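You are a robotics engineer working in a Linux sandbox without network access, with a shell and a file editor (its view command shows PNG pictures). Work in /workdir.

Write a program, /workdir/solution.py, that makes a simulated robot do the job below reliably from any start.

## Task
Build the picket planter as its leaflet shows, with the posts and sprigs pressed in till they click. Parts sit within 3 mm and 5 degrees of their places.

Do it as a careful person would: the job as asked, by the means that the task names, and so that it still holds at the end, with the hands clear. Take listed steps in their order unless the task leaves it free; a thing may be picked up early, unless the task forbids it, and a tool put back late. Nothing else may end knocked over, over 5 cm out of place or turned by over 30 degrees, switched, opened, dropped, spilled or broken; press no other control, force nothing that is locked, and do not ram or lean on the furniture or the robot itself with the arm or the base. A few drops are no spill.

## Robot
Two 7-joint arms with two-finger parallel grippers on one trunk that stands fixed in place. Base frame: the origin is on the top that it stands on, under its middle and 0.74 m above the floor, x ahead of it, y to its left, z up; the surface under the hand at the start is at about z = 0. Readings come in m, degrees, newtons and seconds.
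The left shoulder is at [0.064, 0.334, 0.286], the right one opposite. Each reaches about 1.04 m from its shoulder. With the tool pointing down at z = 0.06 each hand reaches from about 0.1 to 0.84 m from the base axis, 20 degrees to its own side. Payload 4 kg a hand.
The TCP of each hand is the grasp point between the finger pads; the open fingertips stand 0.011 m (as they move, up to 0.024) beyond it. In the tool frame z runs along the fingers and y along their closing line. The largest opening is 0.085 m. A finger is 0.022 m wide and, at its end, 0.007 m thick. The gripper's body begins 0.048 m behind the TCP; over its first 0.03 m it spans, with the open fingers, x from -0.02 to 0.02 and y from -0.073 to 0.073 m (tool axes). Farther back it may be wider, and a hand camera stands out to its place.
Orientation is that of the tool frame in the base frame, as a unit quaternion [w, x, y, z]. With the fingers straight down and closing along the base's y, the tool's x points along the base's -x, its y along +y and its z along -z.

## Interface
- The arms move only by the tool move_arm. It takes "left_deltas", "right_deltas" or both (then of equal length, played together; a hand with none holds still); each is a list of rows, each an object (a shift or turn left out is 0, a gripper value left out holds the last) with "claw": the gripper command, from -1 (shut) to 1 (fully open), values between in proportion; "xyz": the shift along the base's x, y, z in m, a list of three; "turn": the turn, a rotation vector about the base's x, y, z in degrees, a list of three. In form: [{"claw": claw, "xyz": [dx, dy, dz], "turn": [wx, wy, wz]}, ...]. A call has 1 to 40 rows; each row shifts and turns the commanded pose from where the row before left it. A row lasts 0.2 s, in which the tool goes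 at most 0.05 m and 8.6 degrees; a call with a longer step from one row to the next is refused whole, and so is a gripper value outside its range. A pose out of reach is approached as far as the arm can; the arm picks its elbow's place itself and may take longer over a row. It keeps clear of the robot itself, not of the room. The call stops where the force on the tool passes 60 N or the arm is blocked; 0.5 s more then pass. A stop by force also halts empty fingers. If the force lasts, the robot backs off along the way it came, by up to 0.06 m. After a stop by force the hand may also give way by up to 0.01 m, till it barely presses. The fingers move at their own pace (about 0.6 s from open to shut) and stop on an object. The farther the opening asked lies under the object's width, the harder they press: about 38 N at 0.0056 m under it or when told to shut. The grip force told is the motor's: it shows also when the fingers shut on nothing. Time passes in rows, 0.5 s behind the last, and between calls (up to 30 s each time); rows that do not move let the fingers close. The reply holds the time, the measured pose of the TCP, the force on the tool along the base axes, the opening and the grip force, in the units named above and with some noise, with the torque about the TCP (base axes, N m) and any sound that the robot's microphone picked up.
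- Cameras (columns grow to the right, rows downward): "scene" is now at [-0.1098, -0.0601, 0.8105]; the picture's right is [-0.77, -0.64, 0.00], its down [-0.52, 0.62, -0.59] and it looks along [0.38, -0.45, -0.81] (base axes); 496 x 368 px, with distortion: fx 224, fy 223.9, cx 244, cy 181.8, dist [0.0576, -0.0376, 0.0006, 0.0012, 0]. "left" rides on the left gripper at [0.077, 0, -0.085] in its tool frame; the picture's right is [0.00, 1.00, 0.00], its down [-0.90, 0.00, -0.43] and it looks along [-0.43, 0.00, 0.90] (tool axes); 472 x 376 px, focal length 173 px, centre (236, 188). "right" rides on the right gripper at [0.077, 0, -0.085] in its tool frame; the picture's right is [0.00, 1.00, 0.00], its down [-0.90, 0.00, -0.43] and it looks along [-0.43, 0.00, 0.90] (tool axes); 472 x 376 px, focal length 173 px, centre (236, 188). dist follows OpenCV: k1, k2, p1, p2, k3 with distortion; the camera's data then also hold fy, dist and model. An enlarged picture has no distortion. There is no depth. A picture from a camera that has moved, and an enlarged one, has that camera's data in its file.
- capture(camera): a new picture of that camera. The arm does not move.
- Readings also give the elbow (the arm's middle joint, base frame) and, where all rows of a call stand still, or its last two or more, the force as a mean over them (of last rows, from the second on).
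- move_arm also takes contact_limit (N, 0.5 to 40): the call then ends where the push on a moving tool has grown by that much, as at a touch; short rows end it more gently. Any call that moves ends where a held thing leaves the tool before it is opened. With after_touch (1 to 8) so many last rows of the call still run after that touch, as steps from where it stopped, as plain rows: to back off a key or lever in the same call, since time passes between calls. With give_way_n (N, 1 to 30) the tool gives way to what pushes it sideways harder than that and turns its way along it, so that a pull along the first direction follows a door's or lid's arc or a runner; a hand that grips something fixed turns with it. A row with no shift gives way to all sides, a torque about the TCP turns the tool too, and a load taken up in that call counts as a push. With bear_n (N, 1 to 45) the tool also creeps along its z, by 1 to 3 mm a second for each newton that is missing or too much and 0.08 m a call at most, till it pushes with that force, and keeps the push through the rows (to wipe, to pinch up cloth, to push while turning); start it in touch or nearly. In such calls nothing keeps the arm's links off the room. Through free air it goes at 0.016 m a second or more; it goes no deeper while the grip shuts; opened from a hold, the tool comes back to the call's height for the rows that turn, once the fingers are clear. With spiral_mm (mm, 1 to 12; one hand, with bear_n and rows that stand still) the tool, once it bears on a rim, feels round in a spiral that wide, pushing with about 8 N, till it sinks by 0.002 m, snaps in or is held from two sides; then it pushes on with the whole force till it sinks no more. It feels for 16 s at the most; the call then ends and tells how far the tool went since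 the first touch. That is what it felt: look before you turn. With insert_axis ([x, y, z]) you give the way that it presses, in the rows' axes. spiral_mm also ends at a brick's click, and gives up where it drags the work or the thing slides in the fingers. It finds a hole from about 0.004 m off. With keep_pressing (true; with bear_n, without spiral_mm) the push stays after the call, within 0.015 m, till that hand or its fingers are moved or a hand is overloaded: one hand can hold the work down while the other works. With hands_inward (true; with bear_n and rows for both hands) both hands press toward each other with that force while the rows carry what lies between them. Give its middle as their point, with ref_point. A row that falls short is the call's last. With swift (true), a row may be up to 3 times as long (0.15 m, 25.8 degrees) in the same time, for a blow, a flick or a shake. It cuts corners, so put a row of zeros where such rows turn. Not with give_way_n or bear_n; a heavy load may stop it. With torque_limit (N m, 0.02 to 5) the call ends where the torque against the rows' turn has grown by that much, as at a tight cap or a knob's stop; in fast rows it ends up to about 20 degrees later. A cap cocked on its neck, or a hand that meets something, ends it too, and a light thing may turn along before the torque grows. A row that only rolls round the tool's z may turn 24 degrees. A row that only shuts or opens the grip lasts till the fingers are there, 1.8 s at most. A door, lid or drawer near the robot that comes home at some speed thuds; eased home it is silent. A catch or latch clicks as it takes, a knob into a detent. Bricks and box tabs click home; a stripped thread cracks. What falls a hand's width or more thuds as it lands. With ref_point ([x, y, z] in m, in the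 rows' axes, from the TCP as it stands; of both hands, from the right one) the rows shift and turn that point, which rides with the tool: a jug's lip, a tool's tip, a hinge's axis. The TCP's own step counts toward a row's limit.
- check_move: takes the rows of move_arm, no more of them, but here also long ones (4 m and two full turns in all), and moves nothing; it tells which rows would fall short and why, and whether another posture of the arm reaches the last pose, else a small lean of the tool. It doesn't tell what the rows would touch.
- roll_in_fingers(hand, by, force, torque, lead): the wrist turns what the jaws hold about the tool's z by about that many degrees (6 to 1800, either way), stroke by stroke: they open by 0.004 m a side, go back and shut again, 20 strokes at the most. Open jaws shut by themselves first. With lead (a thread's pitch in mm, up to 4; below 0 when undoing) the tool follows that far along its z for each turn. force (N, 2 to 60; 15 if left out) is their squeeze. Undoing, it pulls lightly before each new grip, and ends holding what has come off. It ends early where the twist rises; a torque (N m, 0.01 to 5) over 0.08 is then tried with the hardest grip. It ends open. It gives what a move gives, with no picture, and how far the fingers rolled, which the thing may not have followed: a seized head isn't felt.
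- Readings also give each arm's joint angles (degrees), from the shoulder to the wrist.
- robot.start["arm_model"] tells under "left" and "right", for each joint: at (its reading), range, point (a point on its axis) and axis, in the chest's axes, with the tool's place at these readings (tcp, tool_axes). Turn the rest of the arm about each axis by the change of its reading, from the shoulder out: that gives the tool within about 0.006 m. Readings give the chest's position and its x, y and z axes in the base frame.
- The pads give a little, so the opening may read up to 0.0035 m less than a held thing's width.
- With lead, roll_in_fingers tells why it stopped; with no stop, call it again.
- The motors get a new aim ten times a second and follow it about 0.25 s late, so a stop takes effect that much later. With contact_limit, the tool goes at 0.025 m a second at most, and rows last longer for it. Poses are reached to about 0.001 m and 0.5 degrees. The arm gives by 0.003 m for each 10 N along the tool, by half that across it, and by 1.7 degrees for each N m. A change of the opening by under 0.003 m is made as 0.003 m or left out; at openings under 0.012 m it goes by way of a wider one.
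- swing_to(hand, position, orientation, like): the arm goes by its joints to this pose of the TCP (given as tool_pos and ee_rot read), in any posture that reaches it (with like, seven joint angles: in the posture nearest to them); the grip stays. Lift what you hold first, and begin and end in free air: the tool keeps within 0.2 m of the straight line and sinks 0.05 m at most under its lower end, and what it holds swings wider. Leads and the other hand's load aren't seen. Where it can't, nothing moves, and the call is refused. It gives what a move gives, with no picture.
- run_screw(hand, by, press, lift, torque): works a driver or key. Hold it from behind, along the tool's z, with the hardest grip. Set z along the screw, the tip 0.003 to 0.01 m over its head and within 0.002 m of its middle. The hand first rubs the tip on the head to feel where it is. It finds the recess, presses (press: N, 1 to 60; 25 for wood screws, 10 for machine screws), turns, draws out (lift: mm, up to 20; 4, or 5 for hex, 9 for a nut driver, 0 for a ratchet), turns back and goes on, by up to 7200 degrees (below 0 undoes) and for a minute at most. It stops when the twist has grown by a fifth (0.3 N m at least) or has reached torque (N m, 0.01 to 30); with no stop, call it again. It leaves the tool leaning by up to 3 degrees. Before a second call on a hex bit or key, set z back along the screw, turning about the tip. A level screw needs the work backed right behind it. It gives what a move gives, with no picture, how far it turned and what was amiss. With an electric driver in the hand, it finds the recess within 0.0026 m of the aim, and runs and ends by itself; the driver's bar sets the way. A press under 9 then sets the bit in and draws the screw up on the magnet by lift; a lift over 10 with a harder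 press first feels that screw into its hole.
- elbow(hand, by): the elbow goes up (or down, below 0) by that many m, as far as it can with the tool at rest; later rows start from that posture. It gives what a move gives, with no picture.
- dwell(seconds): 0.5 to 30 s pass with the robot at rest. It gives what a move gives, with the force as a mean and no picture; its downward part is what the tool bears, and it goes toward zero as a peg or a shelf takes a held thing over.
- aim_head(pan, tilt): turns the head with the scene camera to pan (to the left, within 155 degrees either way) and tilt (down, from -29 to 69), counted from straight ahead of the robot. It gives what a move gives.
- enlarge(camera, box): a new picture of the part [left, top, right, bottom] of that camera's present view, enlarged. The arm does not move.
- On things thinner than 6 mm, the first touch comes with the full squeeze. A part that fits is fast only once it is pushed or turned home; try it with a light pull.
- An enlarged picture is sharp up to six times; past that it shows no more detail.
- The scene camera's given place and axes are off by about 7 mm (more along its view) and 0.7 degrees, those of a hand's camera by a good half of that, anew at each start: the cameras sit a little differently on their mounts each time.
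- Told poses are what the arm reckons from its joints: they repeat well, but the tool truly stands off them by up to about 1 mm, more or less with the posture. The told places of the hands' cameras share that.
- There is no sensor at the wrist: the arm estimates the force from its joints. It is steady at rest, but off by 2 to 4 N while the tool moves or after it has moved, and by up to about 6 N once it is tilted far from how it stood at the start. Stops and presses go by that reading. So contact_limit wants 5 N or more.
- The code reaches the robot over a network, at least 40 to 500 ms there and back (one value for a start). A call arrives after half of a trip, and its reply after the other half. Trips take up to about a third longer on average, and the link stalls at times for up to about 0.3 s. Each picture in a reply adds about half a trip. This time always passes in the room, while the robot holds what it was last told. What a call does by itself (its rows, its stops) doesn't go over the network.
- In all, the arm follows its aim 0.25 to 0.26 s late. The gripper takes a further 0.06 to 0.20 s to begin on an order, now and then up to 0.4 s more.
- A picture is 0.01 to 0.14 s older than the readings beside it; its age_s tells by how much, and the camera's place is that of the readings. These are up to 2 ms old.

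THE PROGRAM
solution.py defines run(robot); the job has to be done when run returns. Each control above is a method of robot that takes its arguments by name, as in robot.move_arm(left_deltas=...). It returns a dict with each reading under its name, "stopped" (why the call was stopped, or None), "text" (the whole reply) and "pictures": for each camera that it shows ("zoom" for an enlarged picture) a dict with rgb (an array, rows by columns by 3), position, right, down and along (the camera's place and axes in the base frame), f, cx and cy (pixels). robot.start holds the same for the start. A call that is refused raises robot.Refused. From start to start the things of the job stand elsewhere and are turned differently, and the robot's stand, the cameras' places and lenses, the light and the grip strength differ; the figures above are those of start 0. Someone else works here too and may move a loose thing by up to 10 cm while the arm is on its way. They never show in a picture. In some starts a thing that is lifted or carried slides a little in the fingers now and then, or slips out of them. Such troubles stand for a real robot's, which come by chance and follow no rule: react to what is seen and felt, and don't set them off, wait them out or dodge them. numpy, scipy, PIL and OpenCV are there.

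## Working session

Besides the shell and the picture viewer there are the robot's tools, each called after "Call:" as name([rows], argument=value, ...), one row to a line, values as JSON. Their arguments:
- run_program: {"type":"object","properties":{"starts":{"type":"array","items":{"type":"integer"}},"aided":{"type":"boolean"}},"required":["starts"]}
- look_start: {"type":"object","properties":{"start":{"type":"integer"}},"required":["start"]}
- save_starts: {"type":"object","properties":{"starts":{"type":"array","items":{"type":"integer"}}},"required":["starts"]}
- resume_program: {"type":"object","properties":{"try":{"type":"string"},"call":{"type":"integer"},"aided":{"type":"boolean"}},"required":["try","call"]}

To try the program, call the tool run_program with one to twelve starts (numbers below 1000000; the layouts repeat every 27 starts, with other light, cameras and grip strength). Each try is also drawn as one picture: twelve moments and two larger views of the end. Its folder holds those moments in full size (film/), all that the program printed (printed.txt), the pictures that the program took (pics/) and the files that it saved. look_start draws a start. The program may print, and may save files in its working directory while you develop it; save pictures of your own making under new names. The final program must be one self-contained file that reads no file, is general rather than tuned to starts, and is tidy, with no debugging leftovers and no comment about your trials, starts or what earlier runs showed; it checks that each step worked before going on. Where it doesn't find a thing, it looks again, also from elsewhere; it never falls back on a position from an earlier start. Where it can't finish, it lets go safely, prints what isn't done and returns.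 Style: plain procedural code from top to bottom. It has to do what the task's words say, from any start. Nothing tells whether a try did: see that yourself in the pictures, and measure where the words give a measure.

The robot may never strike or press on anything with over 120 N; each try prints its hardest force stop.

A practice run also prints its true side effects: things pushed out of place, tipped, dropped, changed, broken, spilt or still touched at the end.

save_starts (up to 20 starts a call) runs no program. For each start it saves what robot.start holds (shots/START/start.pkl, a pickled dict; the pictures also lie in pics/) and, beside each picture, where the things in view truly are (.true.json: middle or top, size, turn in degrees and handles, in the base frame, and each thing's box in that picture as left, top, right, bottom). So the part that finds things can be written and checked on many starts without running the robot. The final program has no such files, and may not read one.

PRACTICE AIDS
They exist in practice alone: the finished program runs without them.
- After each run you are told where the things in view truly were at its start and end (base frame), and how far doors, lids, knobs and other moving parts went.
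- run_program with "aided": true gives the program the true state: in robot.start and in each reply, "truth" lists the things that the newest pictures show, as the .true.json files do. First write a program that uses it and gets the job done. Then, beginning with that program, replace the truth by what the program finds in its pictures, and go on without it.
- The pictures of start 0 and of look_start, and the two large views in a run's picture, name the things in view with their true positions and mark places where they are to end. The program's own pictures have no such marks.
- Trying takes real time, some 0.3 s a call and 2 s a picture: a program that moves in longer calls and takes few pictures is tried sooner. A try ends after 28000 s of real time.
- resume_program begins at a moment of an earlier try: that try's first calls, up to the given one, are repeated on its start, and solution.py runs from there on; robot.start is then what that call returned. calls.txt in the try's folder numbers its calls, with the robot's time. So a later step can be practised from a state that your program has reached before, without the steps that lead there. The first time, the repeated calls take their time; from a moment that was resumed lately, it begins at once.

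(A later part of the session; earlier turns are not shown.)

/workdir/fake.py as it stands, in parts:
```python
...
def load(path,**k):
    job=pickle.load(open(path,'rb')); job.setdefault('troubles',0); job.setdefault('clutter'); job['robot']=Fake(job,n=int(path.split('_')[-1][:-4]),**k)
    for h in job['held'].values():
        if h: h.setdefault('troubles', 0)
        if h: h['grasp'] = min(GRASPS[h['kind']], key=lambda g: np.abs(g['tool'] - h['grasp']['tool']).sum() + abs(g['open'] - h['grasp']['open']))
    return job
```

View /workdir/tmp/a.png

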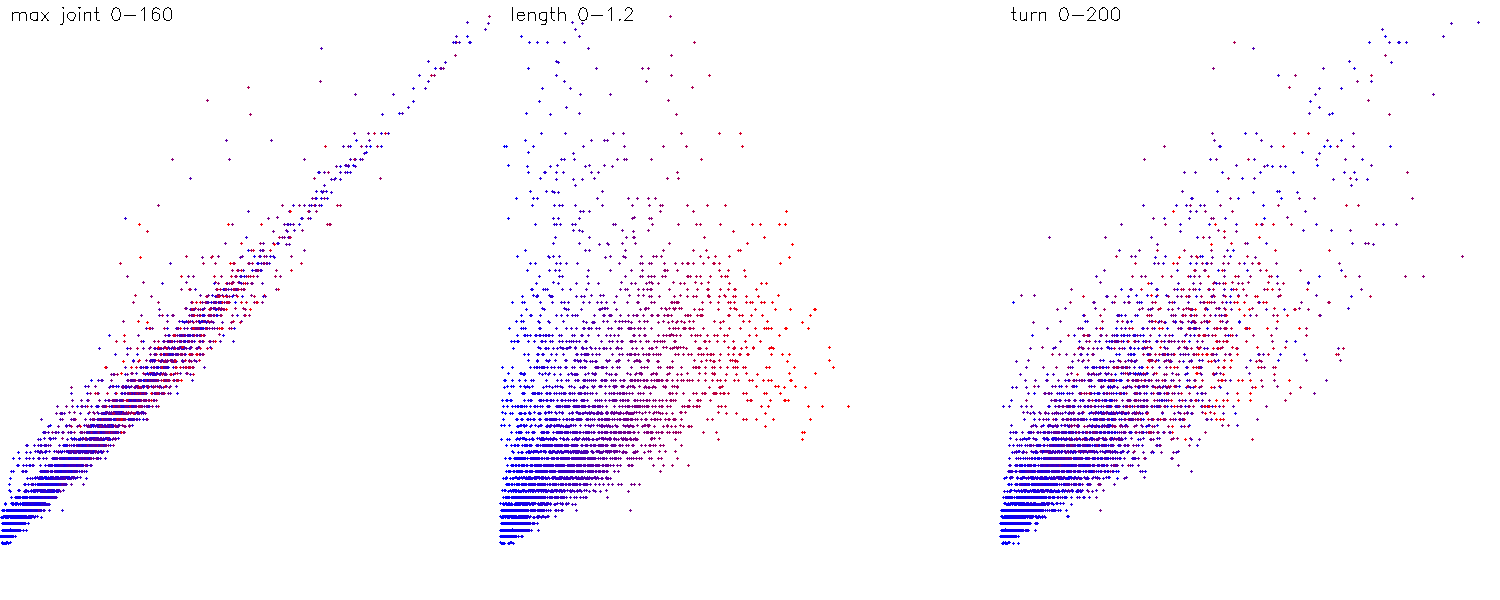

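```bash
cd /workdir && md5sum solution.py final_047.py && wc -l parts/* && cat parts/30_move.py
```

```text
15c65f73178d2850c86bc74cf170e789  solution.py
15c65f73178d2850c86bc74cf170e789  final_047.py
    89 parts/00_head.py
    89 parts/10_kin.py
   218 parts/20_clear.py
   168 parts/30_move.py
   171 parts/40_cam.py
    86 parts/42_colour.py
   211 parts/44_fit.py
   176 parts/46_shapes.py
    96 parts/50_room.py
   312 parts/52_find.py
   177 parts/54_survey.py
   342 parts/60_plan.py
    90 parts/70_hold.py
   133 parts/72_take.py
   154 parts/74_set.py
   102 parts/80_main.py
  2614 total


# ---------------------------------------------------------------- moving

def command(job, control, **arguments):
    """Calls one of the robot's controls and keeps its readings."""
    reply = getattr(job["robot"], control)(**arguments)
    job["readings"].update({key: value for key, value in reply.items() if key.startswith(HANDS)})
    job["clicked"] |= "snap" in str(reply.get("heard"))
    if "left the tool" in str(reply.get("stopped")) and holding_hand(job):
        command(job, "dwell", seconds=1.5)
        raise Trouble("the part has left the fingers")
    return reply


def tool_pose(job, hand):
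    w, x, y, z = job["readings"][hand + "_ee_rot"]
    return pose(job["readings"][hand + "_tool_pos"], Rotation.from_quat([x, y, z, w]).as_matrix())


def joint_angles(job, hand):
    return np.array(job["readings"][hand + "_joint angles"], float)


def opening(job, hand):
    return job["readings"][hand + "_opening"]


def force(job, hand):
    return np.array(job["readings"][hand + "_contact_force"])


def carried_balls(job, hand):
    """The fingers and what they hold, roughly, in the tool frame."""
    balls = rough_finger_balls(opening(job, hand))
    held = job["held"][hand]
    return balls if held is None else np.vstack([balls, place_balls(held["grip"], MODELS[held["kind"]]["balls"])])


def other_arm(job, hand):
    other = OTHER[hand]
    return arm_solids(job["arms"][other], joint_angles(job, other), carried_balls(job, other))


def both_columns(job):
    return [solid for arm in job["arms"].values() for solid in column(arm)]


def crowds_other_arm(job, hand, tools, width, least=0.015):
    """Whether the hand, at these poses, is so near the other arm's shoulder that the robot won't swing that arm."""
    return gaps(place_balls(tools, hand_balls(width)), column(job["arms"][OTHER[hand]])).min(-1) < least


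def variety(job, count):
    """Chance costs that grow with each trouble, so that a step that failed is tried in another way."""
    return job["rng"].uniform(0, min(0.35 * job["troubles"], 1.2), count)


def swing_once(job, hand, joints):
    target = forward(job["arms"][hand], joints[None])[0][0]
    x, y, z, w = Rotation.from_matrix(target[:3, :3]).as_quat().tolist()
    reply = command(job, "swing_to", hand=hand, position=target[:3, 3].tolist(), orientation=[w, x, y, z],
                    like=joints.tolist())
    job["aim"][hand] = tool_pose(job, hand) if reply["stopped"] else target
    if reply["stopped"]:
        raise Trouble(f"the {hand} arm was stopped on its way: {reply['stopped']}")


def is_plain_swing(arm, start, end):
    """Whether the robot takes this joint move as it is: the tool keeps near its line, and nothing sinks much."""
    tools, points, _ = forward(arm, np.linspace(start, end, 11))
    places, heights = tools[:, :3, 3], points[:, [3, 5], 2]
    first, last = places[0, 2], places[-1, 2]
    stray = np.linalg.norm(places - np.linspace(places[0], places[-1], 11), axis=1).max()
    sink = np.minimum(heights[0] - max(first - last, 0), last + 0.15) - heights
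    return stray < 0.12 and places[:, 2].min() > min(first, last) - 0.03 and sink.max() < 0.04


def swing_straight(job, hand, goal):
    """A straight joint move, in as many pieces as the robot needs; tells whether the arm kept to it."""
    arm, line = job["arms"][hand], np.linspace(joint_angles(job, hand), goal, 25)[1:]
    longest = len(line)
    while len(line):
        start = joint_angles(job, hand)
        count = next((k for k in range(min(longest, len(line)), 1, -1) if is_plain_swing(arm, start, line[k - 1])), 1)
        try:
            swing_once(job, hand, line[count - 1])
        except job["robot"].Refused:
            if count == 1 or np.abs(line[count - 1] - start).max() < 10:
                return False
            longest = count // 2
            continue
        if np.abs(joint_angles(job, hand) - line[count - 1]).max() > 20:
            return False
        line = line[count:]
    return True


def swing(job, hand, goals):
    """Takes the arm, on a clear way, to the first of these postures that it can get to."""
    crowding = [side for side in HANDS if crowds_other_arm(job, side, tool_pose(job, side), opening(job, side))]
    if crowding == [OTHER[hand]]:
        park(job, OTHER[hand])
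    arm, solids = job["arms"][hand], obstacles(job) + other_arm(job, hand)
    wall_room = arm["points"][3, 1] - ELBOW_RADIUS - (job["edge"] - WALL_GAP)
    for detour, margin in ((0, 0.025), (0, 0.015), (15, 0.02), (30, 0.015), (45, 0.01)):
        for goal in goals:
            start, balls = joint_angles(job, hand), carried_balls(job, hand)
            stops = [start, goal]
            if detour:
                stops.insert(1, roomy_posture(arm, (start + goal) / 2, detour, balls, solids, job["rng"]))
            ways = [find_way(arm, a, b, balls, solids, job["rng"], min(margin, wall_room - 0.005))
                    for a, b in zip(stops, stops[1:])]
            if None not in ways and all(swing_straight(job, hand, corner) for corner in itertools.chain(*ways)):
                return
    raise Trouble(f"the {hand} arm found no clear way")


def ranked_postures(job, hand, poses, solids=None):
    """Postures for going through the poses, the best and nearest first."""
    if solids is None:
        solids = obstacles(job) + other_arm(job, hand)
    joints, merit = rate_postures(job["arms"][hand], poses, solids)
    order = np.argsort(np.abs(joints - joint_angles(job, hand)).sum(1) / 1500 - merit)
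    return joints[order], merit[order]


def go_to(job, hand, poses, solids=None):
    """Swings to the first pose, in a posture that suits the poses after it."""
    joints, _ = ranked_postures(job, hand, poses, solids)
    swing(job, hand, joints[:5])


def glide(job, hand, target, step=0.03, **options):
    """Moves the tool straight to a pose. job["aim"] follows the pose that the arm is told to hold."""
    start = job["aim"][hand]
    shift, spin = target[:3, 3] - start[:3, 3], rotation_between(start[:3, :3], target[:3, :3])
    count = min(40, len(tool_line(start, target, step, 6)))
    row = {"xyz": (shift / count).tolist(), "turn": (spin / count).tolist()}
    reply = command(job, "move_arm", **{hand + "_deltas": [row] * count}, **options)
    tool = tool_pose(job, hand)
    if reply["stopped"]:
        share = np.clip((tool[:3, 3] - start[:3, 3]) @ shift / max(shift @ shift, 1e-9), 0, 1)
        target = pose(start[:3, 3] + share * shift, turn(spin, share) @ start[:3, :3])
    short_by = np.linalg.norm(tool[:3, 3] - target[:3, 3]) - 0.0004 * np.linalg.norm(force(job, hand))
    job["aim"][hand] = tool if short_by > 0.004 else target
    return reply


def travel(job, hand, target, step=0.03, **options):
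    """Glides through free air, and checks that the tool got there."""
    reply = glide(job, hand, target, step, **options)
    if reply["stopped"] or job["aim"][hand] is not target:
        raise Trouble(f"the {hand} hand did not get through: {reply['stopped'] or 'out of reach'}")


def creep(job, hand, target):
    """A short move, reckoned from where the tool is measured to be; it makes up for the joints' friction."""
    job["aim"][hand] = tool_pose(job, hand)
    travel(job, hand, target)


def claw_for(width):
    return float(np.clip(2 * width / FULL_OPENING - 1, -1, 1))


def set_fingers(job, hand, width):
    return command(job, "move_arm", **{hand + "_deltas": [{"claw": claw_for(width)}]})
```

```bash
cd /workdir && cat parts/20_clear.py && cat parts/10_kin.py
```

```text
# ---------------------------------------------------------------- keeping clear
# A solid is (frame, half sizes, radius): a box with rounded edges. The robot is a set of balls (x, y, z, radius).

ELBOW_RADIUS = 0.085
LINK_BALLS = [(1, 3, share, 0.06) for share in (0.22, 0.38, 0.54, 0.7, 0.85)] + [(3, 5, 0, ELBOW_RADIUS)] \
    + [(3, 5, share, 0.054) for share in (0.2, 0.4, 0.6, 0.8)] + [(3, 5, 1, 0.062)]
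UPPER_ARM = 5
WRIST_BALLS = np.array([[0, 0, -0.255, 0.052], [0, 0, -0.21, 0.044], [0, 0, -0.17, 0.043], [0, 0, -0.135, 0.043],
                        [0, 0, -0.1, 0.043], [0.055, 0.025, -0.153, 0.028], [0.055, -0.025, -0.153, 0.028],
                        [0.077, 0, -0.098, 0.024], [-0.04, 0, -0.103, 0.032]])
JOINT_LEVERS = np.array([0.7, 0.8, 0.45, 0.6, 0.3, 0.4, 0.1])
FULL_OPENING = 0.085


def box(frame, half, radius=0.0):
    return frame, np.array(half, float), radius


def slab(low, high):
    return box(pose(np.add(low, high) / 2), np.subtract(high, low) / 2)


def rod(start, end, radius):
    span = np.subtract(end, start)
    return box(pose(np.add(start, end) / 2, axes_along(span + 1e-9, X)), (0, 0, np.linalg.norm(span) / 2), radius)


def placed_solids(frame, solids):
    return [(frame @ own, half, radius) for own, half, radius in solids]


def gaps(balls, solids, horizon=0.05):
    """Distance from each ball to the nearest solid, up to the horizon; below zero where they overlap."""
    flat = balls.reshape(-1, 4)
    nearest = np.full(len(flat), horizon)
    if len(solids) and len(flat):
        frames, halves, radii = (np.array(values) for values in zip(*solids))
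        reach = np.linalg.norm(halves, axis=1) + radii + horizon
        i, k = np.nonzero(cdist(flat[:, :3], frames[:, :3, 3]) < reach + flat[:, 3:])
        beyond = np.abs(np.einsum("ni,nij->nj", flat[i, :3] - frames[k, :3, 3], frames[k, :3, :3])) - halves[k]
        outside = np.maximum(beyond, 0)
        inside = np.minimum(np.maximum(np.maximum(beyond[:, 0], beyond[:, 1]), beyond[:, 2]), 0)
        np.minimum.at(nearest, i, np.sqrt(np.einsum("ni,ni->n", outside, outside)) + inside - radii[k] - flat[i, 3])
    return nearest.reshape(balls.shape[:-1])


def ball_row(start, end, radius, count):
    return np.column_stack([np.linspace(start, end, count), np.full(count, radius)])


def fingertip(width):
    """How far the fingertips stand beyond the TCP."""
    return 0.0245 - 0.0135 * (width / FULL_OPENING) ** 2.3


def finger_balls(width):
    """The fingers and their linkage, in the tool frame."""
    half, tip = width / 2, fingertip(width)
    balls = [(x, half + 0.0035, tip - 0.0035, 0.0036) for x in (-0.0076, 0, 0.0076)]
    balls += [(x, half + 0.0065, tip - z, 0.0068) for x in (-0.0046, 0.0046) for z in (0.012, 0.02, 0.028, 0.036)]
    pivot, palm = np.array([half + 0.008, tip - 0.043]), np.array([0.013, -0.075])
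    balls += [(x, *(pivot + share * (palm - pivot)), 0.008) for x in (-0.011, 0, 0.011) for share in (0, 0.2, 0.4)]
    joint, knuckle = np.array([half + 0.026, tip - 0.051]), np.array([0.056 + 0.2 * half, -0.066 - 0.5 * half])
    balls += [(x, *(joint + share * (knuckle - joint)), 0.009) for x in (-0.006, 0.006) for share in (0, 0.33, 0.67, 1)]
    balls += [(0, 0.015, -0.068, 0.023)]
    return np.vstack([balls, np.multiply(balls, [1, -1, 1, 1])])


def hand_balls(width):
    return np.vstack([WRIST_BALLS, finger_balls(width)])


def rough_finger_balls(width):
    half = width / 2
    return np.array([(0, side * y, z, r) for side in (-1, 1) for y, z, r in
                     ((half + 0.004, 0.006, 0.02), (half + 0.016, -0.025, 0.026), (0.042, -0.065, 0.032))])


def place_balls(frames, balls):
    """Balls given in a frame, for one frame or a stack of them."""
    places = balls[:, :3] @ np.swapaxes(frames[..., :3, :3], -1, -2) + frames[..., None, :3, 3]
    return np.concatenate([places, np.broadcast_to(balls[:, 3:], places.shape[:-1] + (1,))], -1)


def arm_balls(arm, joints, tool_balls):
    tool, points, _ = forward(arm, joints)
    links = np.stack([np.column_stack([points[:, a] + share * (points[:, b] - points[:, a]), np.full(len(tool), r)])
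                      for a, b, share, r in LINK_BALLS], 1)
    return np.concatenate([links, place_balls(tool, np.vstack([WRIST_BALLS, tool_balls]))], 1)


def column(arm):
    x, y, z = arm["points"][0, 0], arm["points"][0, 1], arm["points"][1, 2]
    return [rod((x, y, 0), (x, y, z - 0.07), 0.05), rod((x, y, z - 0.03), (x, y, z), 0.068)]


def arm_gaps(arm, joints, tool_balls, solids):
    """For each posture, the arm's least distance to the solids and to itself."""
    balls = arm_balls(arm, joints, tool_balls)
    upper, hand = balls[:, :UPPER_ARM - 1], balls[:, len(LINK_BALLS):]
    apart = np.linalg.norm(upper[:, :, None, :3] - hand[:, None, :, :3], axis=-1)
    own = apart - upper[:, :, None, 3] - hand[:, None, :, 3]
    return np.min([gaps(balls, solids).min(1), gaps(balls[:, UPPER_ARM:], column(arm)).min(1), own.min((1, 2))], 0)


def arm_solids(arm, joints, tool_balls):
    """An arm at rest, as an obstacle."""
    balls = arm_balls(arm, np.array([joints]), tool_balls)[0]
    links = [rod(balls[0, :3], balls[UPPER_ARM, :3], 0.06),
             rod(balls[UPPER_ARM, :3], balls[len(LINK_BALLS) - 1, :3], 0.054)]
    rest = np.vstack([balls[UPPER_ARM], balls[len(LINK_BALLS) - 1:]])
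    return column(arm) + links + [box(pose(b[:3]), (0, 0, 0), b[3]) for b in rest]


def joint_line(start, end, spacing=0.025):
    count = int(np.radians(np.abs(end - start)) @ JOINT_LEVERS / spacing) + 2
    return np.linspace(start, end, count)


def find_way(arm, start, goal, tool_balls, solids, rng, wanted):
    """Postures that lead from start to goal in clear, straight joint moves; None if no way is found."""
    ends = np.array([start, goal])
    end_gaps = np.minimum(arm_gaps(arm, ends, tool_balls, solids) - 0.003, wanted)
    lowest_elbow = min(0.5, elbow_heights(arm, ends).min() - 0.03)

    def passable(joints):
        away = np.radians(np.abs(joints[:, None] - ends)) @ JOINT_LEVERS
        least = np.minimum(end_gaps + 0.06 * away, wanted).min(1)
        return (arm_gaps(arm, joints, tool_balls, solids) >= least) & (elbow_heights(arm, joints) > lowest_elbow)

    def free(a, b):
        line = joint_line(a, b)
        return passable(line[2::5]).all() and passable(line).all() if len(line) > 12 else passable(line).all()

    def reach_out(tree, target):
        nodes = np.array([node for node, _ in tree])
        near = int(np.argmin(np.abs(nodes - target) @ JOINT_LEVERS))
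        line = joint_line(nodes[near], target)[:70]
        blocked = np.flatnonzero(~passable(line))
        last = len(line) - 1 if len(blocked) == 0 else blocked[0] - 2
        if last < 1:
            return False
        tree.append((line[last], near))
        return np.allclose(line[last], target)

    def branch(tree):
        way, index = [], len(tree) - 1
        while index is not None:
            way.append(tree[index][0])
            index = tree[index][1]
        return way

    if free(start, goal):
        return [goal]
    trees = [[(start, None)], [(goal, None)]]
    for count in range(700):
        grown, other = trees[count % 2], trees[1 - count % 2]
        spread = 12 + 0.15 * count
        target = start + rng.uniform(0, 1, 7) * (goal - start) + rng.normal(0, spread, 7)
        size = len(grown)
        reach_out(grown, np.clip(target, arm["low"] + 8, arm["high"] - 8))
        if len(grown) == size:
            continue
        while True:
            size = len(other)
            if reach_out(other, grown[-1][0]):
                return shorten(branch(trees[0])[::-1] + branch(trees[1])[1:], free, rng)[1:]
            if len(other) == size:
                break
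    return None


def shorten(way, free, rng):
    for _ in range(12):
        if len(way) > 2:
            k = int(rng.integers(1, len(way) - 1))
            middle = (way[k - 1] + way[k + 1]) / 2
            if free(way[k - 1], way[k + 1]):
                del way[k]
            elif free(way[k - 1], (way[k] + middle) / 2) and free((way[k] + middle) / 2, way[k + 1]):
                way[k] = (way[k] + middle) / 2
    return way


def roomy_posture(arm, near, spread, tool_balls, solids, rng):
    """A posture with much room round it, about `spread` degrees from the given one."""
    joints = np.clip(near + rng.normal(0, spread, (40, 7)), arm["low"] + 12, arm["high"] - 12)
    return joints[(arm_gaps(arm, joints, tool_balls, solids) + 0.05 * elbow_heights(arm, joints)).argmax()]


def tool_line(start, end, spacing=0.02, degrees=5):
    """Tool poses on the straight way from start to end, without the start."""
    shift, spin = end[:3, 3] - start[:3, 3], rotation_between(start[:3, :3], end[:3, :3])
    count = max(1, int(np.ceil(np.linalg.norm(shift) / spacing)), int(np.ceil(np.linalg.norm(spin) / degrees)))
    return [pose(start[:3, 3] + shift * k / count, turn(spin, k / count) @ start[:3, :3]) for k in range(1, count + 1)]


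def rate_postures(arm, poses, solids, tool_balls=np.empty((0, 4))):
    """Postures at the first pose from which the tool can go straight through the others, best first.

    Gives the postures and their merits: 1 where there is ample room to joint limits and obstacles all the way."""
    joints = postures(arm, poses[0])
    first, merit = joints, np.ones(len(joints))
    for target in [poses[0]] + [p for a, b in zip(poses, poses[1:]) for p in tool_line(a, b, 0.045, 12)]:
        if len(joints) == 0:
            break
        before = joints
        joints, reached = settle(arm, joints, target, 3)
        bent = np.minimum((joints[:, 3] - 10) / 15, (arm["high"][3] - joints[:, 3] - 1) / 6)
        limits = np.minimum(joints - arm["low"], arm["high"] - joints)[:, [0, 1, 2, 4, 5, 6]].min(1)
        merit = np.min([merit, bent, (limits - 3) / 12, arm_gaps(arm, joints, tool_balls, solids) / 0.03], 0)
        keep = reached & (merit > 0) & (np.abs(joints - before).max(1) < 30)
        first, joints, merit = first[keep], joints[keep], merit[keep]
    merit = merit - 0.6 * (0.71 - elbow_heights(arm, first))
    order = np.argsort(-merit)
    return first[order], merit[order]


# ---------------------------------------------------------------- arm kinematics

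def read_arm(model, chest):
    """The arm's model, brought to the posture with all joints at zero. The upper arm is not to lean far back."""
    arm = {"points": np.array(model["point"]) + chest, "axes": unit(model["axis"]),
           "tool": pose(np.array(model["tcp"]) + chest,
                        Rotation.from_matrix(np.array(model["tool_axes"]).T).as_matrix()),
           "low": np.array(model["range"])[:, 0], "high": np.array(model["range"])[:, 1]}
    tool, points, axes = forward(arm, -np.array([model["at"]]))
    arm.update(tool=tool[0], points=points[0], axes=axes[0])
    arm["low"][1] = -55
    return arm


def forward(arm, joints):
    """Tool poses, joint points and joint axes for rows of joint angles."""
    angles = np.radians(joints)
    count = len(angles)
    rot, shift = np.tile(np.eye(3), (count, 1, 1)), np.zeros((count, 3))
    points, axes = np.empty((count, 7, 3)), np.empty((count, 7, 3))
    sine, versine = np.sin(angles), 1 - np.cos(angles)
    for j, (point, (x, y, z)) in enumerate(zip(arm["points"], arm["axes"])):
        points[:, j], axes[:, j] = rot @ point + shift, rot @ arm["axes"][j]
        cross = np.array([[0, -z, y], [z, 0, -x], [-y, x, 0]])
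        rot = rot @ (np.eye(3) + sine[:, j, None, None] * cross + versine[:, j, None, None] * (cross @ cross))
        shift = points[:, j] - rot @ point
    tool = np.tile(np.eye(4), (count, 1, 1))
    tool[:, :3, :3], tool[:, :3, 3] = rot @ arm["tool"][:3, :3], rot @ arm["tool"][:3, 3] + shift
    return tool, points, axes


def settle(arm, joints, targets, rounds=4):
    """The nearest joint angles that give the target poses, and which rows got there."""
    joints = np.array(joints, float)
    for k in range(rounds + 1):
        tool, points, axes = forward(arm, joints)
        twist = 0.5 * np.cross(tool[:, :3, :3], targets[..., :3, :3], axisa=-2, axisb=-2).sum(-2)
        error = np.hstack([targets[..., :3, 3] - tool[:, :3, 3], 0.3 * twist])
        if k == rounds:
            return joints, np.linalg.norm(error, axis=1) < 4e-4
        slopes = np.concatenate([np.cross(axes, tool[:, None, :3, 3] - points), 0.3 * axes], axis=2)
        weights = np.linalg.solve(slopes.transpose(0, 2, 1) @ slopes + 1e-5 * np.eye(6), error[..., None])
        joints += np.clip(np.degrees(slopes @ weights)[..., 0], -15, 15)


def spin_matrices(axis, angles):
    return Rotation.from_rotvec(np.outer(angles, axis)).as_matrix()


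def postures(arm, target, swivels=24):
    """Joint angles that reach a pose: the elbow all round its circle, with both shoulder and wrist flips."""
    points = arm["points"]
    shoulder = np.array([points[0, 0], points[0, 1], points[1, 2]])
    upper, fore = points[3, 2] - points[1, 2], points[5, 2] - points[3, 2]
    span = target[:3, 3] - (arm["tool"][2, 3] - points[5, 2]) * target[:3, 2] - shoulder
    length = np.linalg.norm(span)
    if not upper - fore + 0.1 < length < upper + fore - 0.001:
        return np.empty((0, 7))
    along = (upper ** 2 - fore ** 2 + length ** 2) / (2 * length)
    frame = axes_along(span, Z)
    around = np.arange(swivels) * 2 * np.pi / swivels
    ring = np.sqrt(upper ** 2 - along ** 2) * np.column_stack([np.cos(around), np.sin(around)])
    elbow = np.column_stack([ring, np.full(swivels, along)]) @ frame.T
    q1, q2 = np.arctan2(elbow[:, 1], elbow[:, 0]), np.arccos(np.clip(elbow[:, 2] / upper, -1, 1))
    rot = spin_matrices(Z, q1) @ spin_matrices(Y, q2)
    forearm = np.einsum("nji,nj->ni", rot, span - elbow)
    q3, q4 = np.arctan2(forearm[:, 1], forearm[:, 0]), np.arccos(np.clip(forearm[:, 2] / fore, -1, 1))
    rot = rot @ spin_matrices(Z, q3) @ spin_matrices(Y, q4)
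    wrist = rot.transpose(0, 2, 1) @ target[:3, :3] @ arm["tool"][:3, :3].T
    q5, q6 = np.arctan2(wrist[:, 1, 2], wrist[:, 0, 2]), np.arccos(np.clip(wrist[:, 2, 2], -1, 1))
    q7 = np.arctan2(wrist[:, 2, 1], -wrist[:, 2, 0])
    joints = np.degrees(np.column_stack([q1, q2, q3, q4, q5, q6, q7]))
    joints = np.vstack([joints, joints * [1, 1, 1, 1, 1, -1, 1] + [0, 0, 0, 0, 180, 0, 180]])
    joints = np.vstack([joints, joints * [1, -1, 1, 1, 1, 1, 1] + [180, 0, 180, 0, 0, 0, 0]])
    joints = (joints * np.sign(arm["axes"].sum(1)) + 180) % 360 - 180
    joints = joints[joint_room(arm, joints) > 0]
    joints, reached = settle(arm, joints, target)
    return joints[reached & (joint_room(arm, joints) > 0)]


def joint_room(arm, joints):
    """Degrees left to the nearest joint limit."""
    return np.minimum(joints - arm["low"], arm["high"] - joints).min(-1)


def elbow_heights(arm, joints):
    return forward(arm, joints)[1][:, 3, 2]
```

```bash
cd /workdir && cat parts/50_room.py && cat exp/e50.py && ls tmp | head -100 && python3 -c "
import pickle
d=pickle.load(open('tmp/rows2.pkl','rb'))
print(type(d), len(d))
r=d[0] if not isinstance(d,dict) else d
print(type(r))
try:
    print(d[0][0])
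except Exception as e: print(e)
"
```

```text
# ---------------------------------------------------------------- the room

POLE = [rod((0.0, 0, 0.06), (-0.14, 0, 0.78), 0.028), rod((-0.125, -0.02, 0.81), (-0.125, -0.02, 0.81), 0.11),
        slab((-0.08, -0.03, 0), (0.088, 0.03, 0.068)), rod((0, 0, 0), (0, 0, 0.01), 0.048)]
WALL_GAP = 0.012
MAPPED_STRIP = 0.25
PARKED = {"left": np.array([0.0, -28, 0, 75, 0, 85, 100]), "right": np.array([0.0, -28, 0, 75, 0, 85, -100])}


def table_grid(xs, ys, height=0.0):
    return np.stack([*np.meshgrid(xs, ys, indexing="ij"), np.full((len(xs), len(ys)), height)], -1)


def is_wood(rgb):
    red, green, _ = tints(rgb)
    return (red > 0.11) & (red < 0.6) & (green > 0.17) & (red + green > 0.38)


def table_edge(view):
    """The y of the table's right edge, beside which the wall stands."""
    xs, ys = np.arange(-0.1, 0.72, 0.005), np.arange(0.0, -1.3, -0.005)
    wood = ndimage.binary_opening(is_wood(sample(view["rgb"], project(view, table_grid(xs, ys)))), np.ones((3, 3)))
    columns = np.flatnonzero(wood.sum(0) > 8)
    return ys[columns.max()] if len(columns) > 30 else None


def next_door(job):
    """Other people's things beyond the border: blocked off as a whole, but for the strip along it once it is mapped."""
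    if job["clutter"] is None:
        start = job["leaflet"][1, 3] + 0.3
        solids = [slab((0.05, job["border"] + y, 0), (2, 2, top)) for y, top in ((0, 0.11), (0.12, 0.18))]
    else:
        start = job["border"] + MAPPED_STRIP
        solids = job["clutter"] + [slab((0.05, start, 0), (2, 2, 0.18))]
    return solids + [box(pose((0.52, start + 1, 0), turn(Y, 19)) @ pose((0.1, 0, 0.16)), (0.1, 1, 0.2))]


def obstacles(job, spared=None, give=0.0):
    """The table, then everything else but the arms, what they hold and the spared part.

    Lying sprigs count as thinner by `give`."""
    solids = [slab((-1, -2, -1), (2, 2, 0)),
              slab((-2, -3, -1), (2, job["edge"] - WALL_GAP, 2)),
              slab((job["far"] + WALL_GAP, -2, -1), (2, 2, 2)),
              slab((-2, -3, -1), (2, job["edge"] - WALL_GAP / 2, 0.1))] + POLE
    if job["leaflet"] is None:
        return solids + [slab((-0.1, -2, 0), (2, 2, 0.225)), slab((0.57, -2, 0), (2, 2, 0.3))]
    solids += next_door(job)
    for name in ("base", "rack", "holder", "leaflet"):
        if job[name] is not None:
            solids += placed_solids(job[name], MODELS[name]["solids"])
    for part in job["loose"] + built_parts(job):
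        if part is not spared:
            soft = give * (part["kind"] in SPRIG_LEAVES and not is_upright(part))
            solids += [(frame, half, radius - soft) for frame, half, radius in part_solids(part)]
    return solids


def keep_out(job):
    """The room that the finished planter takes."""
    return box(job["base"], (0.095, 0.095, 0.25))


def built_parts(job):
    return [{"kind": PLACES[k][0], "frame": job["base"] @ PLACES[k][1]} for k in job["built"]]


def is_fenced(job):
    return any(PLACES[place][0] == "panel" for place in job["built"])


def but_for(job, place):
    """The job as it would be without the part at this place."""
    return dict(job, built=[other for other in job["built"] if other != place])


def park(job, hand):
    if np.abs(joint_angles(job, hand) - PARKED[hand])[:6].max() > 5:
        swing(job, hand, [np.append(PARKED[hand][:6], np.clip(joint_angles(job, hand)[6], -150, 150))])


def joined_shape(name, parts):
    """A thing with the parts that stand in it (kinds and frames in its own frame) as one shape."""
    pieces, edges = list(MODELS[name]["shape"]["pieces"]), [MODELS[name]["shape"]["edges"]]
    for kind, frame in parts:
        shape = MODELS[kind]["shape"]
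        pieces += placed_pieces(frame, shape["pieces"])
        if kind not in SPRIG_LEAVES:
            edges.append(np.hstack([carry(frame, shape["edges"][:, :3]), shape["edges"][:, 3:] @ frame[:3, :3].T]))
    return {"pieces": pieces, "edges": np.vstack(edges), "turned": []}


def planter_shape(job):
    return joined_shape("base", [PLACES[place] for place in job["built"]])

def run(robot):
    job = new_job(robot); arm = job['arms']['right']; home = joint_angles(job, 'right')
    def go(q):
        T = forward(arm, np.array([q], float))[0][0]; x, y, z, w = Rotation.from_matrix(T[:3, :3]).as_quat().tolist(); t0 = job.get('t', 0)
        try: r = command(job, 'swing_to', hand='right', position=T[:3, 3].tolist(), orientation=[w, x, y, z], like=[float(v) for v in q])
        except robot.Refused as e: print('refused', np.round(q), e); return False
        print('goal', T[:3, 3], 'got', np.array(r['right_tool_pos']) - T[:3, 3], 'dq', (joint_angles(job, 'right') - q).round(1), 'F', r['right_contact_force'], 'dt %.1f' % (r['time'] - t0), r['stopped'])
        r = command(job, 'dwell', seconds=0.5); job['t'] = r['time']
        print('     then', np.array(r['right_tool_pos']) - T[:3, 3], 'F', r['right_contact_force']); return True
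    np.set_printoptions(precision=3, suppress=True, linewidth=200)
    job['t'] = robot.start['time']
    for q in ([67.7, -8, 64.4, 113, -110.6, 5.9, 7.6], [64.7, 1.3, 64.7, 116, -115.6, 10.2, 12.7], [67.7, -2.2, 64.4, 107.5, -110.6, 5.9, 7.6]):
        if go(np.array(q)):
            go((home + q) / 2); go(home)
a.png
b.png
c1.txt
c2.txt
chk.py
g1.txt
g2.txt
g3.txt
g4.txt
rows.pkl
rows2.pkl
scenes.png
spot.txt
sv_new.txt
sv_old.txt
w.py
w2.py
w3.py
w4.py
<class 'tuple'> 2
<class 'list'>
{'n': 1, 'hand': 'left', 'start': array([ 40. ,  29.1,   1.1,  57.7,  -0.5,  93.3, 141. ]), 'like': array([  0., -28.,   0.,  75.,   0.,  85., 141.]), 'other': array([ -25.2,   26.6,   21.7,   72.8,   -9.6,   82.4, -133.8]), 'end': array([  0.7, -28.1,   0.2,  75.1,   0.3,  84.9, 140.8]), 'stopped': None, 'dt': 3.5, 'text': 'time: 3.5\nleft_tool_pos: [0.3219, 0.3289, 0.6651]\nleft_ee_rot: [0.385, -0.304, 0.861, -0.137]\nleft_contact_force: [1.6, 1.6, -0.1]\nleft_moment: [-0.04, 0.3, -0.07]\nleft_opening: 0.0851\nleft_grasp_force: 0.2\nleft_joint angles: [0.7, -28.1, 0.2, 75.1, 0.3, 84.9, 140.8]\nleft_elbow: [-0.1379, 0.3379, 0.', 'run': 'runs/028_start1', 'hand_dev': np.float64(0.0012751192412882228), 'link_dev': np.float64(0.0025044785412746857), 'arm': {'points': array([[0.0599    , 0.33      , 0.1577    ],
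       [0.05994761, 0.33539052, 0.286     ],
       [0.05987552, 0.34175379, 0.49632473],
       [0.05987867, 0.33538959, 0.70676132],
       [0.05989928, 0.32899724, 0.91524642],
       [0.05988857, 0.32885728, 1.02120155],
       [0.05991694, 0.32866981, 1.18870151]]), 'axes': array([[ 0.00000000e+00,  0.00000000e+00, -1.00000000e+00],
       [-3.55205390e-05,  9.99999999e-01,  0.00000000e+00],
       [ 1.76252859e-05, -1.13490903e-05,  1.00000000e+00],
       [-2.41065382e-05,  9.99999998e-01, -6.30321028e-05],
       [ 7.14274513e-05, -3.67797847e-06,  9.99999997e-01],
       [-1.30582577e-04,  9.99999991e-01, -2.04424913e-05],
       [ 5.16678192e-05,  1.74923275e-06,  9.99999999e-01]]), 'tool': array([[-9.99999996e-01,  7.36708553e-05,  5.16678192e-05,
         5.98958738e-02],
       [-7.36707651e-05, -9.99999997e-01,  1.74923275e-06,
         3.28698458e-01],
       [ 5.16679479e-05,  1.74542633e-06,  9.99999999e-01,
         1.33070150e+00],
       [ 0.00000000e+00,  0.00000000e+00,  0.00000000e+00,
         1.00000000e+00]]), 'low': array([-175.,  -55., -175.,    2., -175., -117., -175.]), 'high': array([175., 126., 175., 145., 175., 117., 175.])}, 'other_arm': {'points': array([[ 0.0599    , -0.33      ,  0.1577    ],
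       [ 0.059909  , -0.33541294,  0.286     ],
       [ 0.05985763, -0.34170789,  0.49639727],
       [ 0.05991553, -0.33532271,  0.70679757],
       [ 0.05988591, -0.32896906,  0.91515954],
       [ 0.0599603 , -0.32883933,  1.02112443],
       [ 0.05996533, -0.32856241,  1.18852459]]), 'axes': array([[ 0.00000000e+00,  0.00000000e+00,  1.00000000e+00],
       [-3.98625077e-05,  9.99999999e-01,  0.00000000e+00],
       [ 6.57031632e-06, -1.42187632e-05, -1.00000000e+00],
       [-6.67703010e-05,  9.99999997e-01, -2.42486076e-05],
       [-3.29249662e-05, -8.05180606e-05, -9.99999996e-01],
       [-1.39478312e-04,  9.99999990e-01, -3.44319254e-05],
       [-6.76172516e-05, -3.61814131e-05, -9.99999997e-01]]), 'tool': array([[-9.99999980e-01,  1.86981646e-04,  6.75623134e-05,
         5.98896562e-02],
       [-1.86979224e-04, -9.99999982e-01,  3.58514030e-05,
        -3.28543169e-01],
       [ 6.75690157e-05,  3.58387696e-05,  9.99999997e-01,
         1.33062456e+00],
       [ 0.00000000e+00,  0.00000000e+00,  0.00000000e+00,
         1.00000000e+00]]), 'low': array([-175.,  -55., -175.,    2., -175., -117., -175.]), 'high': array([175., 126., 175., 145., 175., 117., 175.])}, 'len': np.float64(0.49743831005541017), 'stray': np.float64(0.07507360302691923), 'turn': np.float64(61.96509882695339), 'p': array([[ 4.59382257e-01, -7.02800216e-05,  3.61631331e-01],
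       [ 4.65368341e-01,  1.76747550e-02,  3.82533790e-01],
       [ 4.69914242e-01,  3.59448282e-02,  4.03008203e-01],
       [ 4.72996560e-01,  5.46229289e-02,  4.23018083e-01],
       [ 4.74601376e-01,  7.35912326e-02,  4.42528437e-01],
       [ 4.74724218e-01,  9.27318714e-02,  4.61505833e-01],
       [ 4.73369984e-01,  1.11927694e-01,  4.79918462e-01],
       [ 4.70552783e-01,  1.31063014e-01,  4.97736202e-01],
       [ 4.66295733e-01,  1.50024335e-01,  5.14930668e-01],
       [ 4.60630693e-01,  1.68701056e-01,  5.31475265e-01],
       [ 4.53597942e-01,  1.86986148e-01,  5.47345232e-01],
       [ 4.45245805e-01,  2.04776794e-01,  5.62517682e-01],
       [ 4.35630232e-01,  2.21974995e-01,  5.76971638e-01],
       [ 4.24814334e-01,  2.38488139e-01,  5.90688062e-01],
       [ 4.12867866e-01,  2.54229520e-01,  6.03649877e-01],
       [ 3.99866686e-01,  2.69118811e-01,  6.15841990e-01],
       [ 3.85892176e-01,  2.83082495e-01,  6.27251306e-01],
       [ 3.71030626e-01,  2.96054233e-01,  6.37866732e-01],
       [ 3.55372607e-01,  3.07975188e-01,  6.47679187e-01],
       [ 3.39012314e-01,  3.18794286e-01,  6.56681596e-01],
       [ 3.22046898e-01,  3.28468427e-01,  6.64868883e-01]])}
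```

```bash
cd /workdir && ls; ls tries 2>/dev/null | tail -8; cat fake.py | head -80
```

```text
__pycache__
build.sh
e1.py
e2.py
e3.py
e4.py
e5.py
e6.py
ed.py
exp
fake.py
final_044.py
final_047.py
fk0.py
lay.py
lib.py
lib_old.py
mont.py
o1.txt
o2.txt
old
ortho0.py
ovl.py
p1.py
p2.py
p3.py
p4.py
p5.py
p6.py
parts
parts_026
parts_028
parts_029
parts_033
parts_034
parts_043
parts_044
parts_047
pics
rep.py
rows.pkl
runs
shapes_p.py
sheet.py
shots
show.py
solution.py
start0
t_a.py
t_adopt.py
t_b2.py
t_b3.py
t_base.py
t_bell.py
t_bv.py
t_cal.py
t_clut.py
t_col.py
t_col2.py
t_dim.py
t_dim2.py
t_dim3.py
t_far.py
t_find.py
t_ghost.py
t_ghost2.py
t_grip.py
t_kin.py
t_lean.py
t_low.py
t_mask.py
t_met.py
t_met2.py
t_none.py
t_o.py
t_peg.py
t_peg2.py
t_plan.py
t_post.py
t_rack.py
t_ref.py
t_refit.py
t_room.py
t_s2.py
t_seat.py
t_seat2.py
t_seek.py
t_seq.py
t_shape.py
t_side.py
t_sprig.py
t_stand.py
t_sv.py
t_sw.py
t_tight.py
t_tint.py
t_v.py
t_watch.py
tmp
v
wrap.py
from lib import *
import lib,pickle
class Fake:
    class Refused(Exception): pass
    def __init__(s,job,refuse=(),n=0,say=True): s.job=job; s.n=n; s.refuse=refuse; s.say=say
    def out(s,hand,q):
        T=forward(s.job['arms'][hand],q[None])[0][0]; x,y,z,w=Rotation.from_matrix(T[:3,:3]).as_quat()
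        return {hand+'_tool_pos':T[:3,3],hand+'_ee_rot':[w,x,y,z],hand+'_joint angles':q,'stopped':None}
    def swing_to(s,hand,position,orientation,like):
        s.n+=1; job=s.job; q=np.array(like); arm=job['arms'][hand]; line=np.linspace(joint_angles(job,hand),q,20)
        if s.say: print(s.n,hand,q.round(0),'elbow',forward(arm,q[None])[1][0,3].round(3),'min gap %.3f'%arm_gaps(arm,line,carried_balls(job,hand),obstacles(job)+other_arm(job,hand)).min(), 'REFUSED'*(s.n in s.refuse))
        if s.n in s.refuse: raise s.Refused()
        return s.out(hand,q)
    def enlarge(s,**k): raise SystemExit
def load(path,**k):
    job=pickle.load(open(path,'rb')); job.setdefault('troubles',0); job.setdefault('clutter'); job['robot']=Fake(job,n=int(path.split('_')[-1][:-4]),**k)
    for h in job['held'].values():
        if h: h.setdefault('troubles', 0)
        if h: h['grasp'] = min(GRASPS[h['kind']], key=lambda g: np.abs(g['tool'] - h['grasp']['tool']).sum() + abs(g['open'] - h['grasp']['open']))
    return job
```

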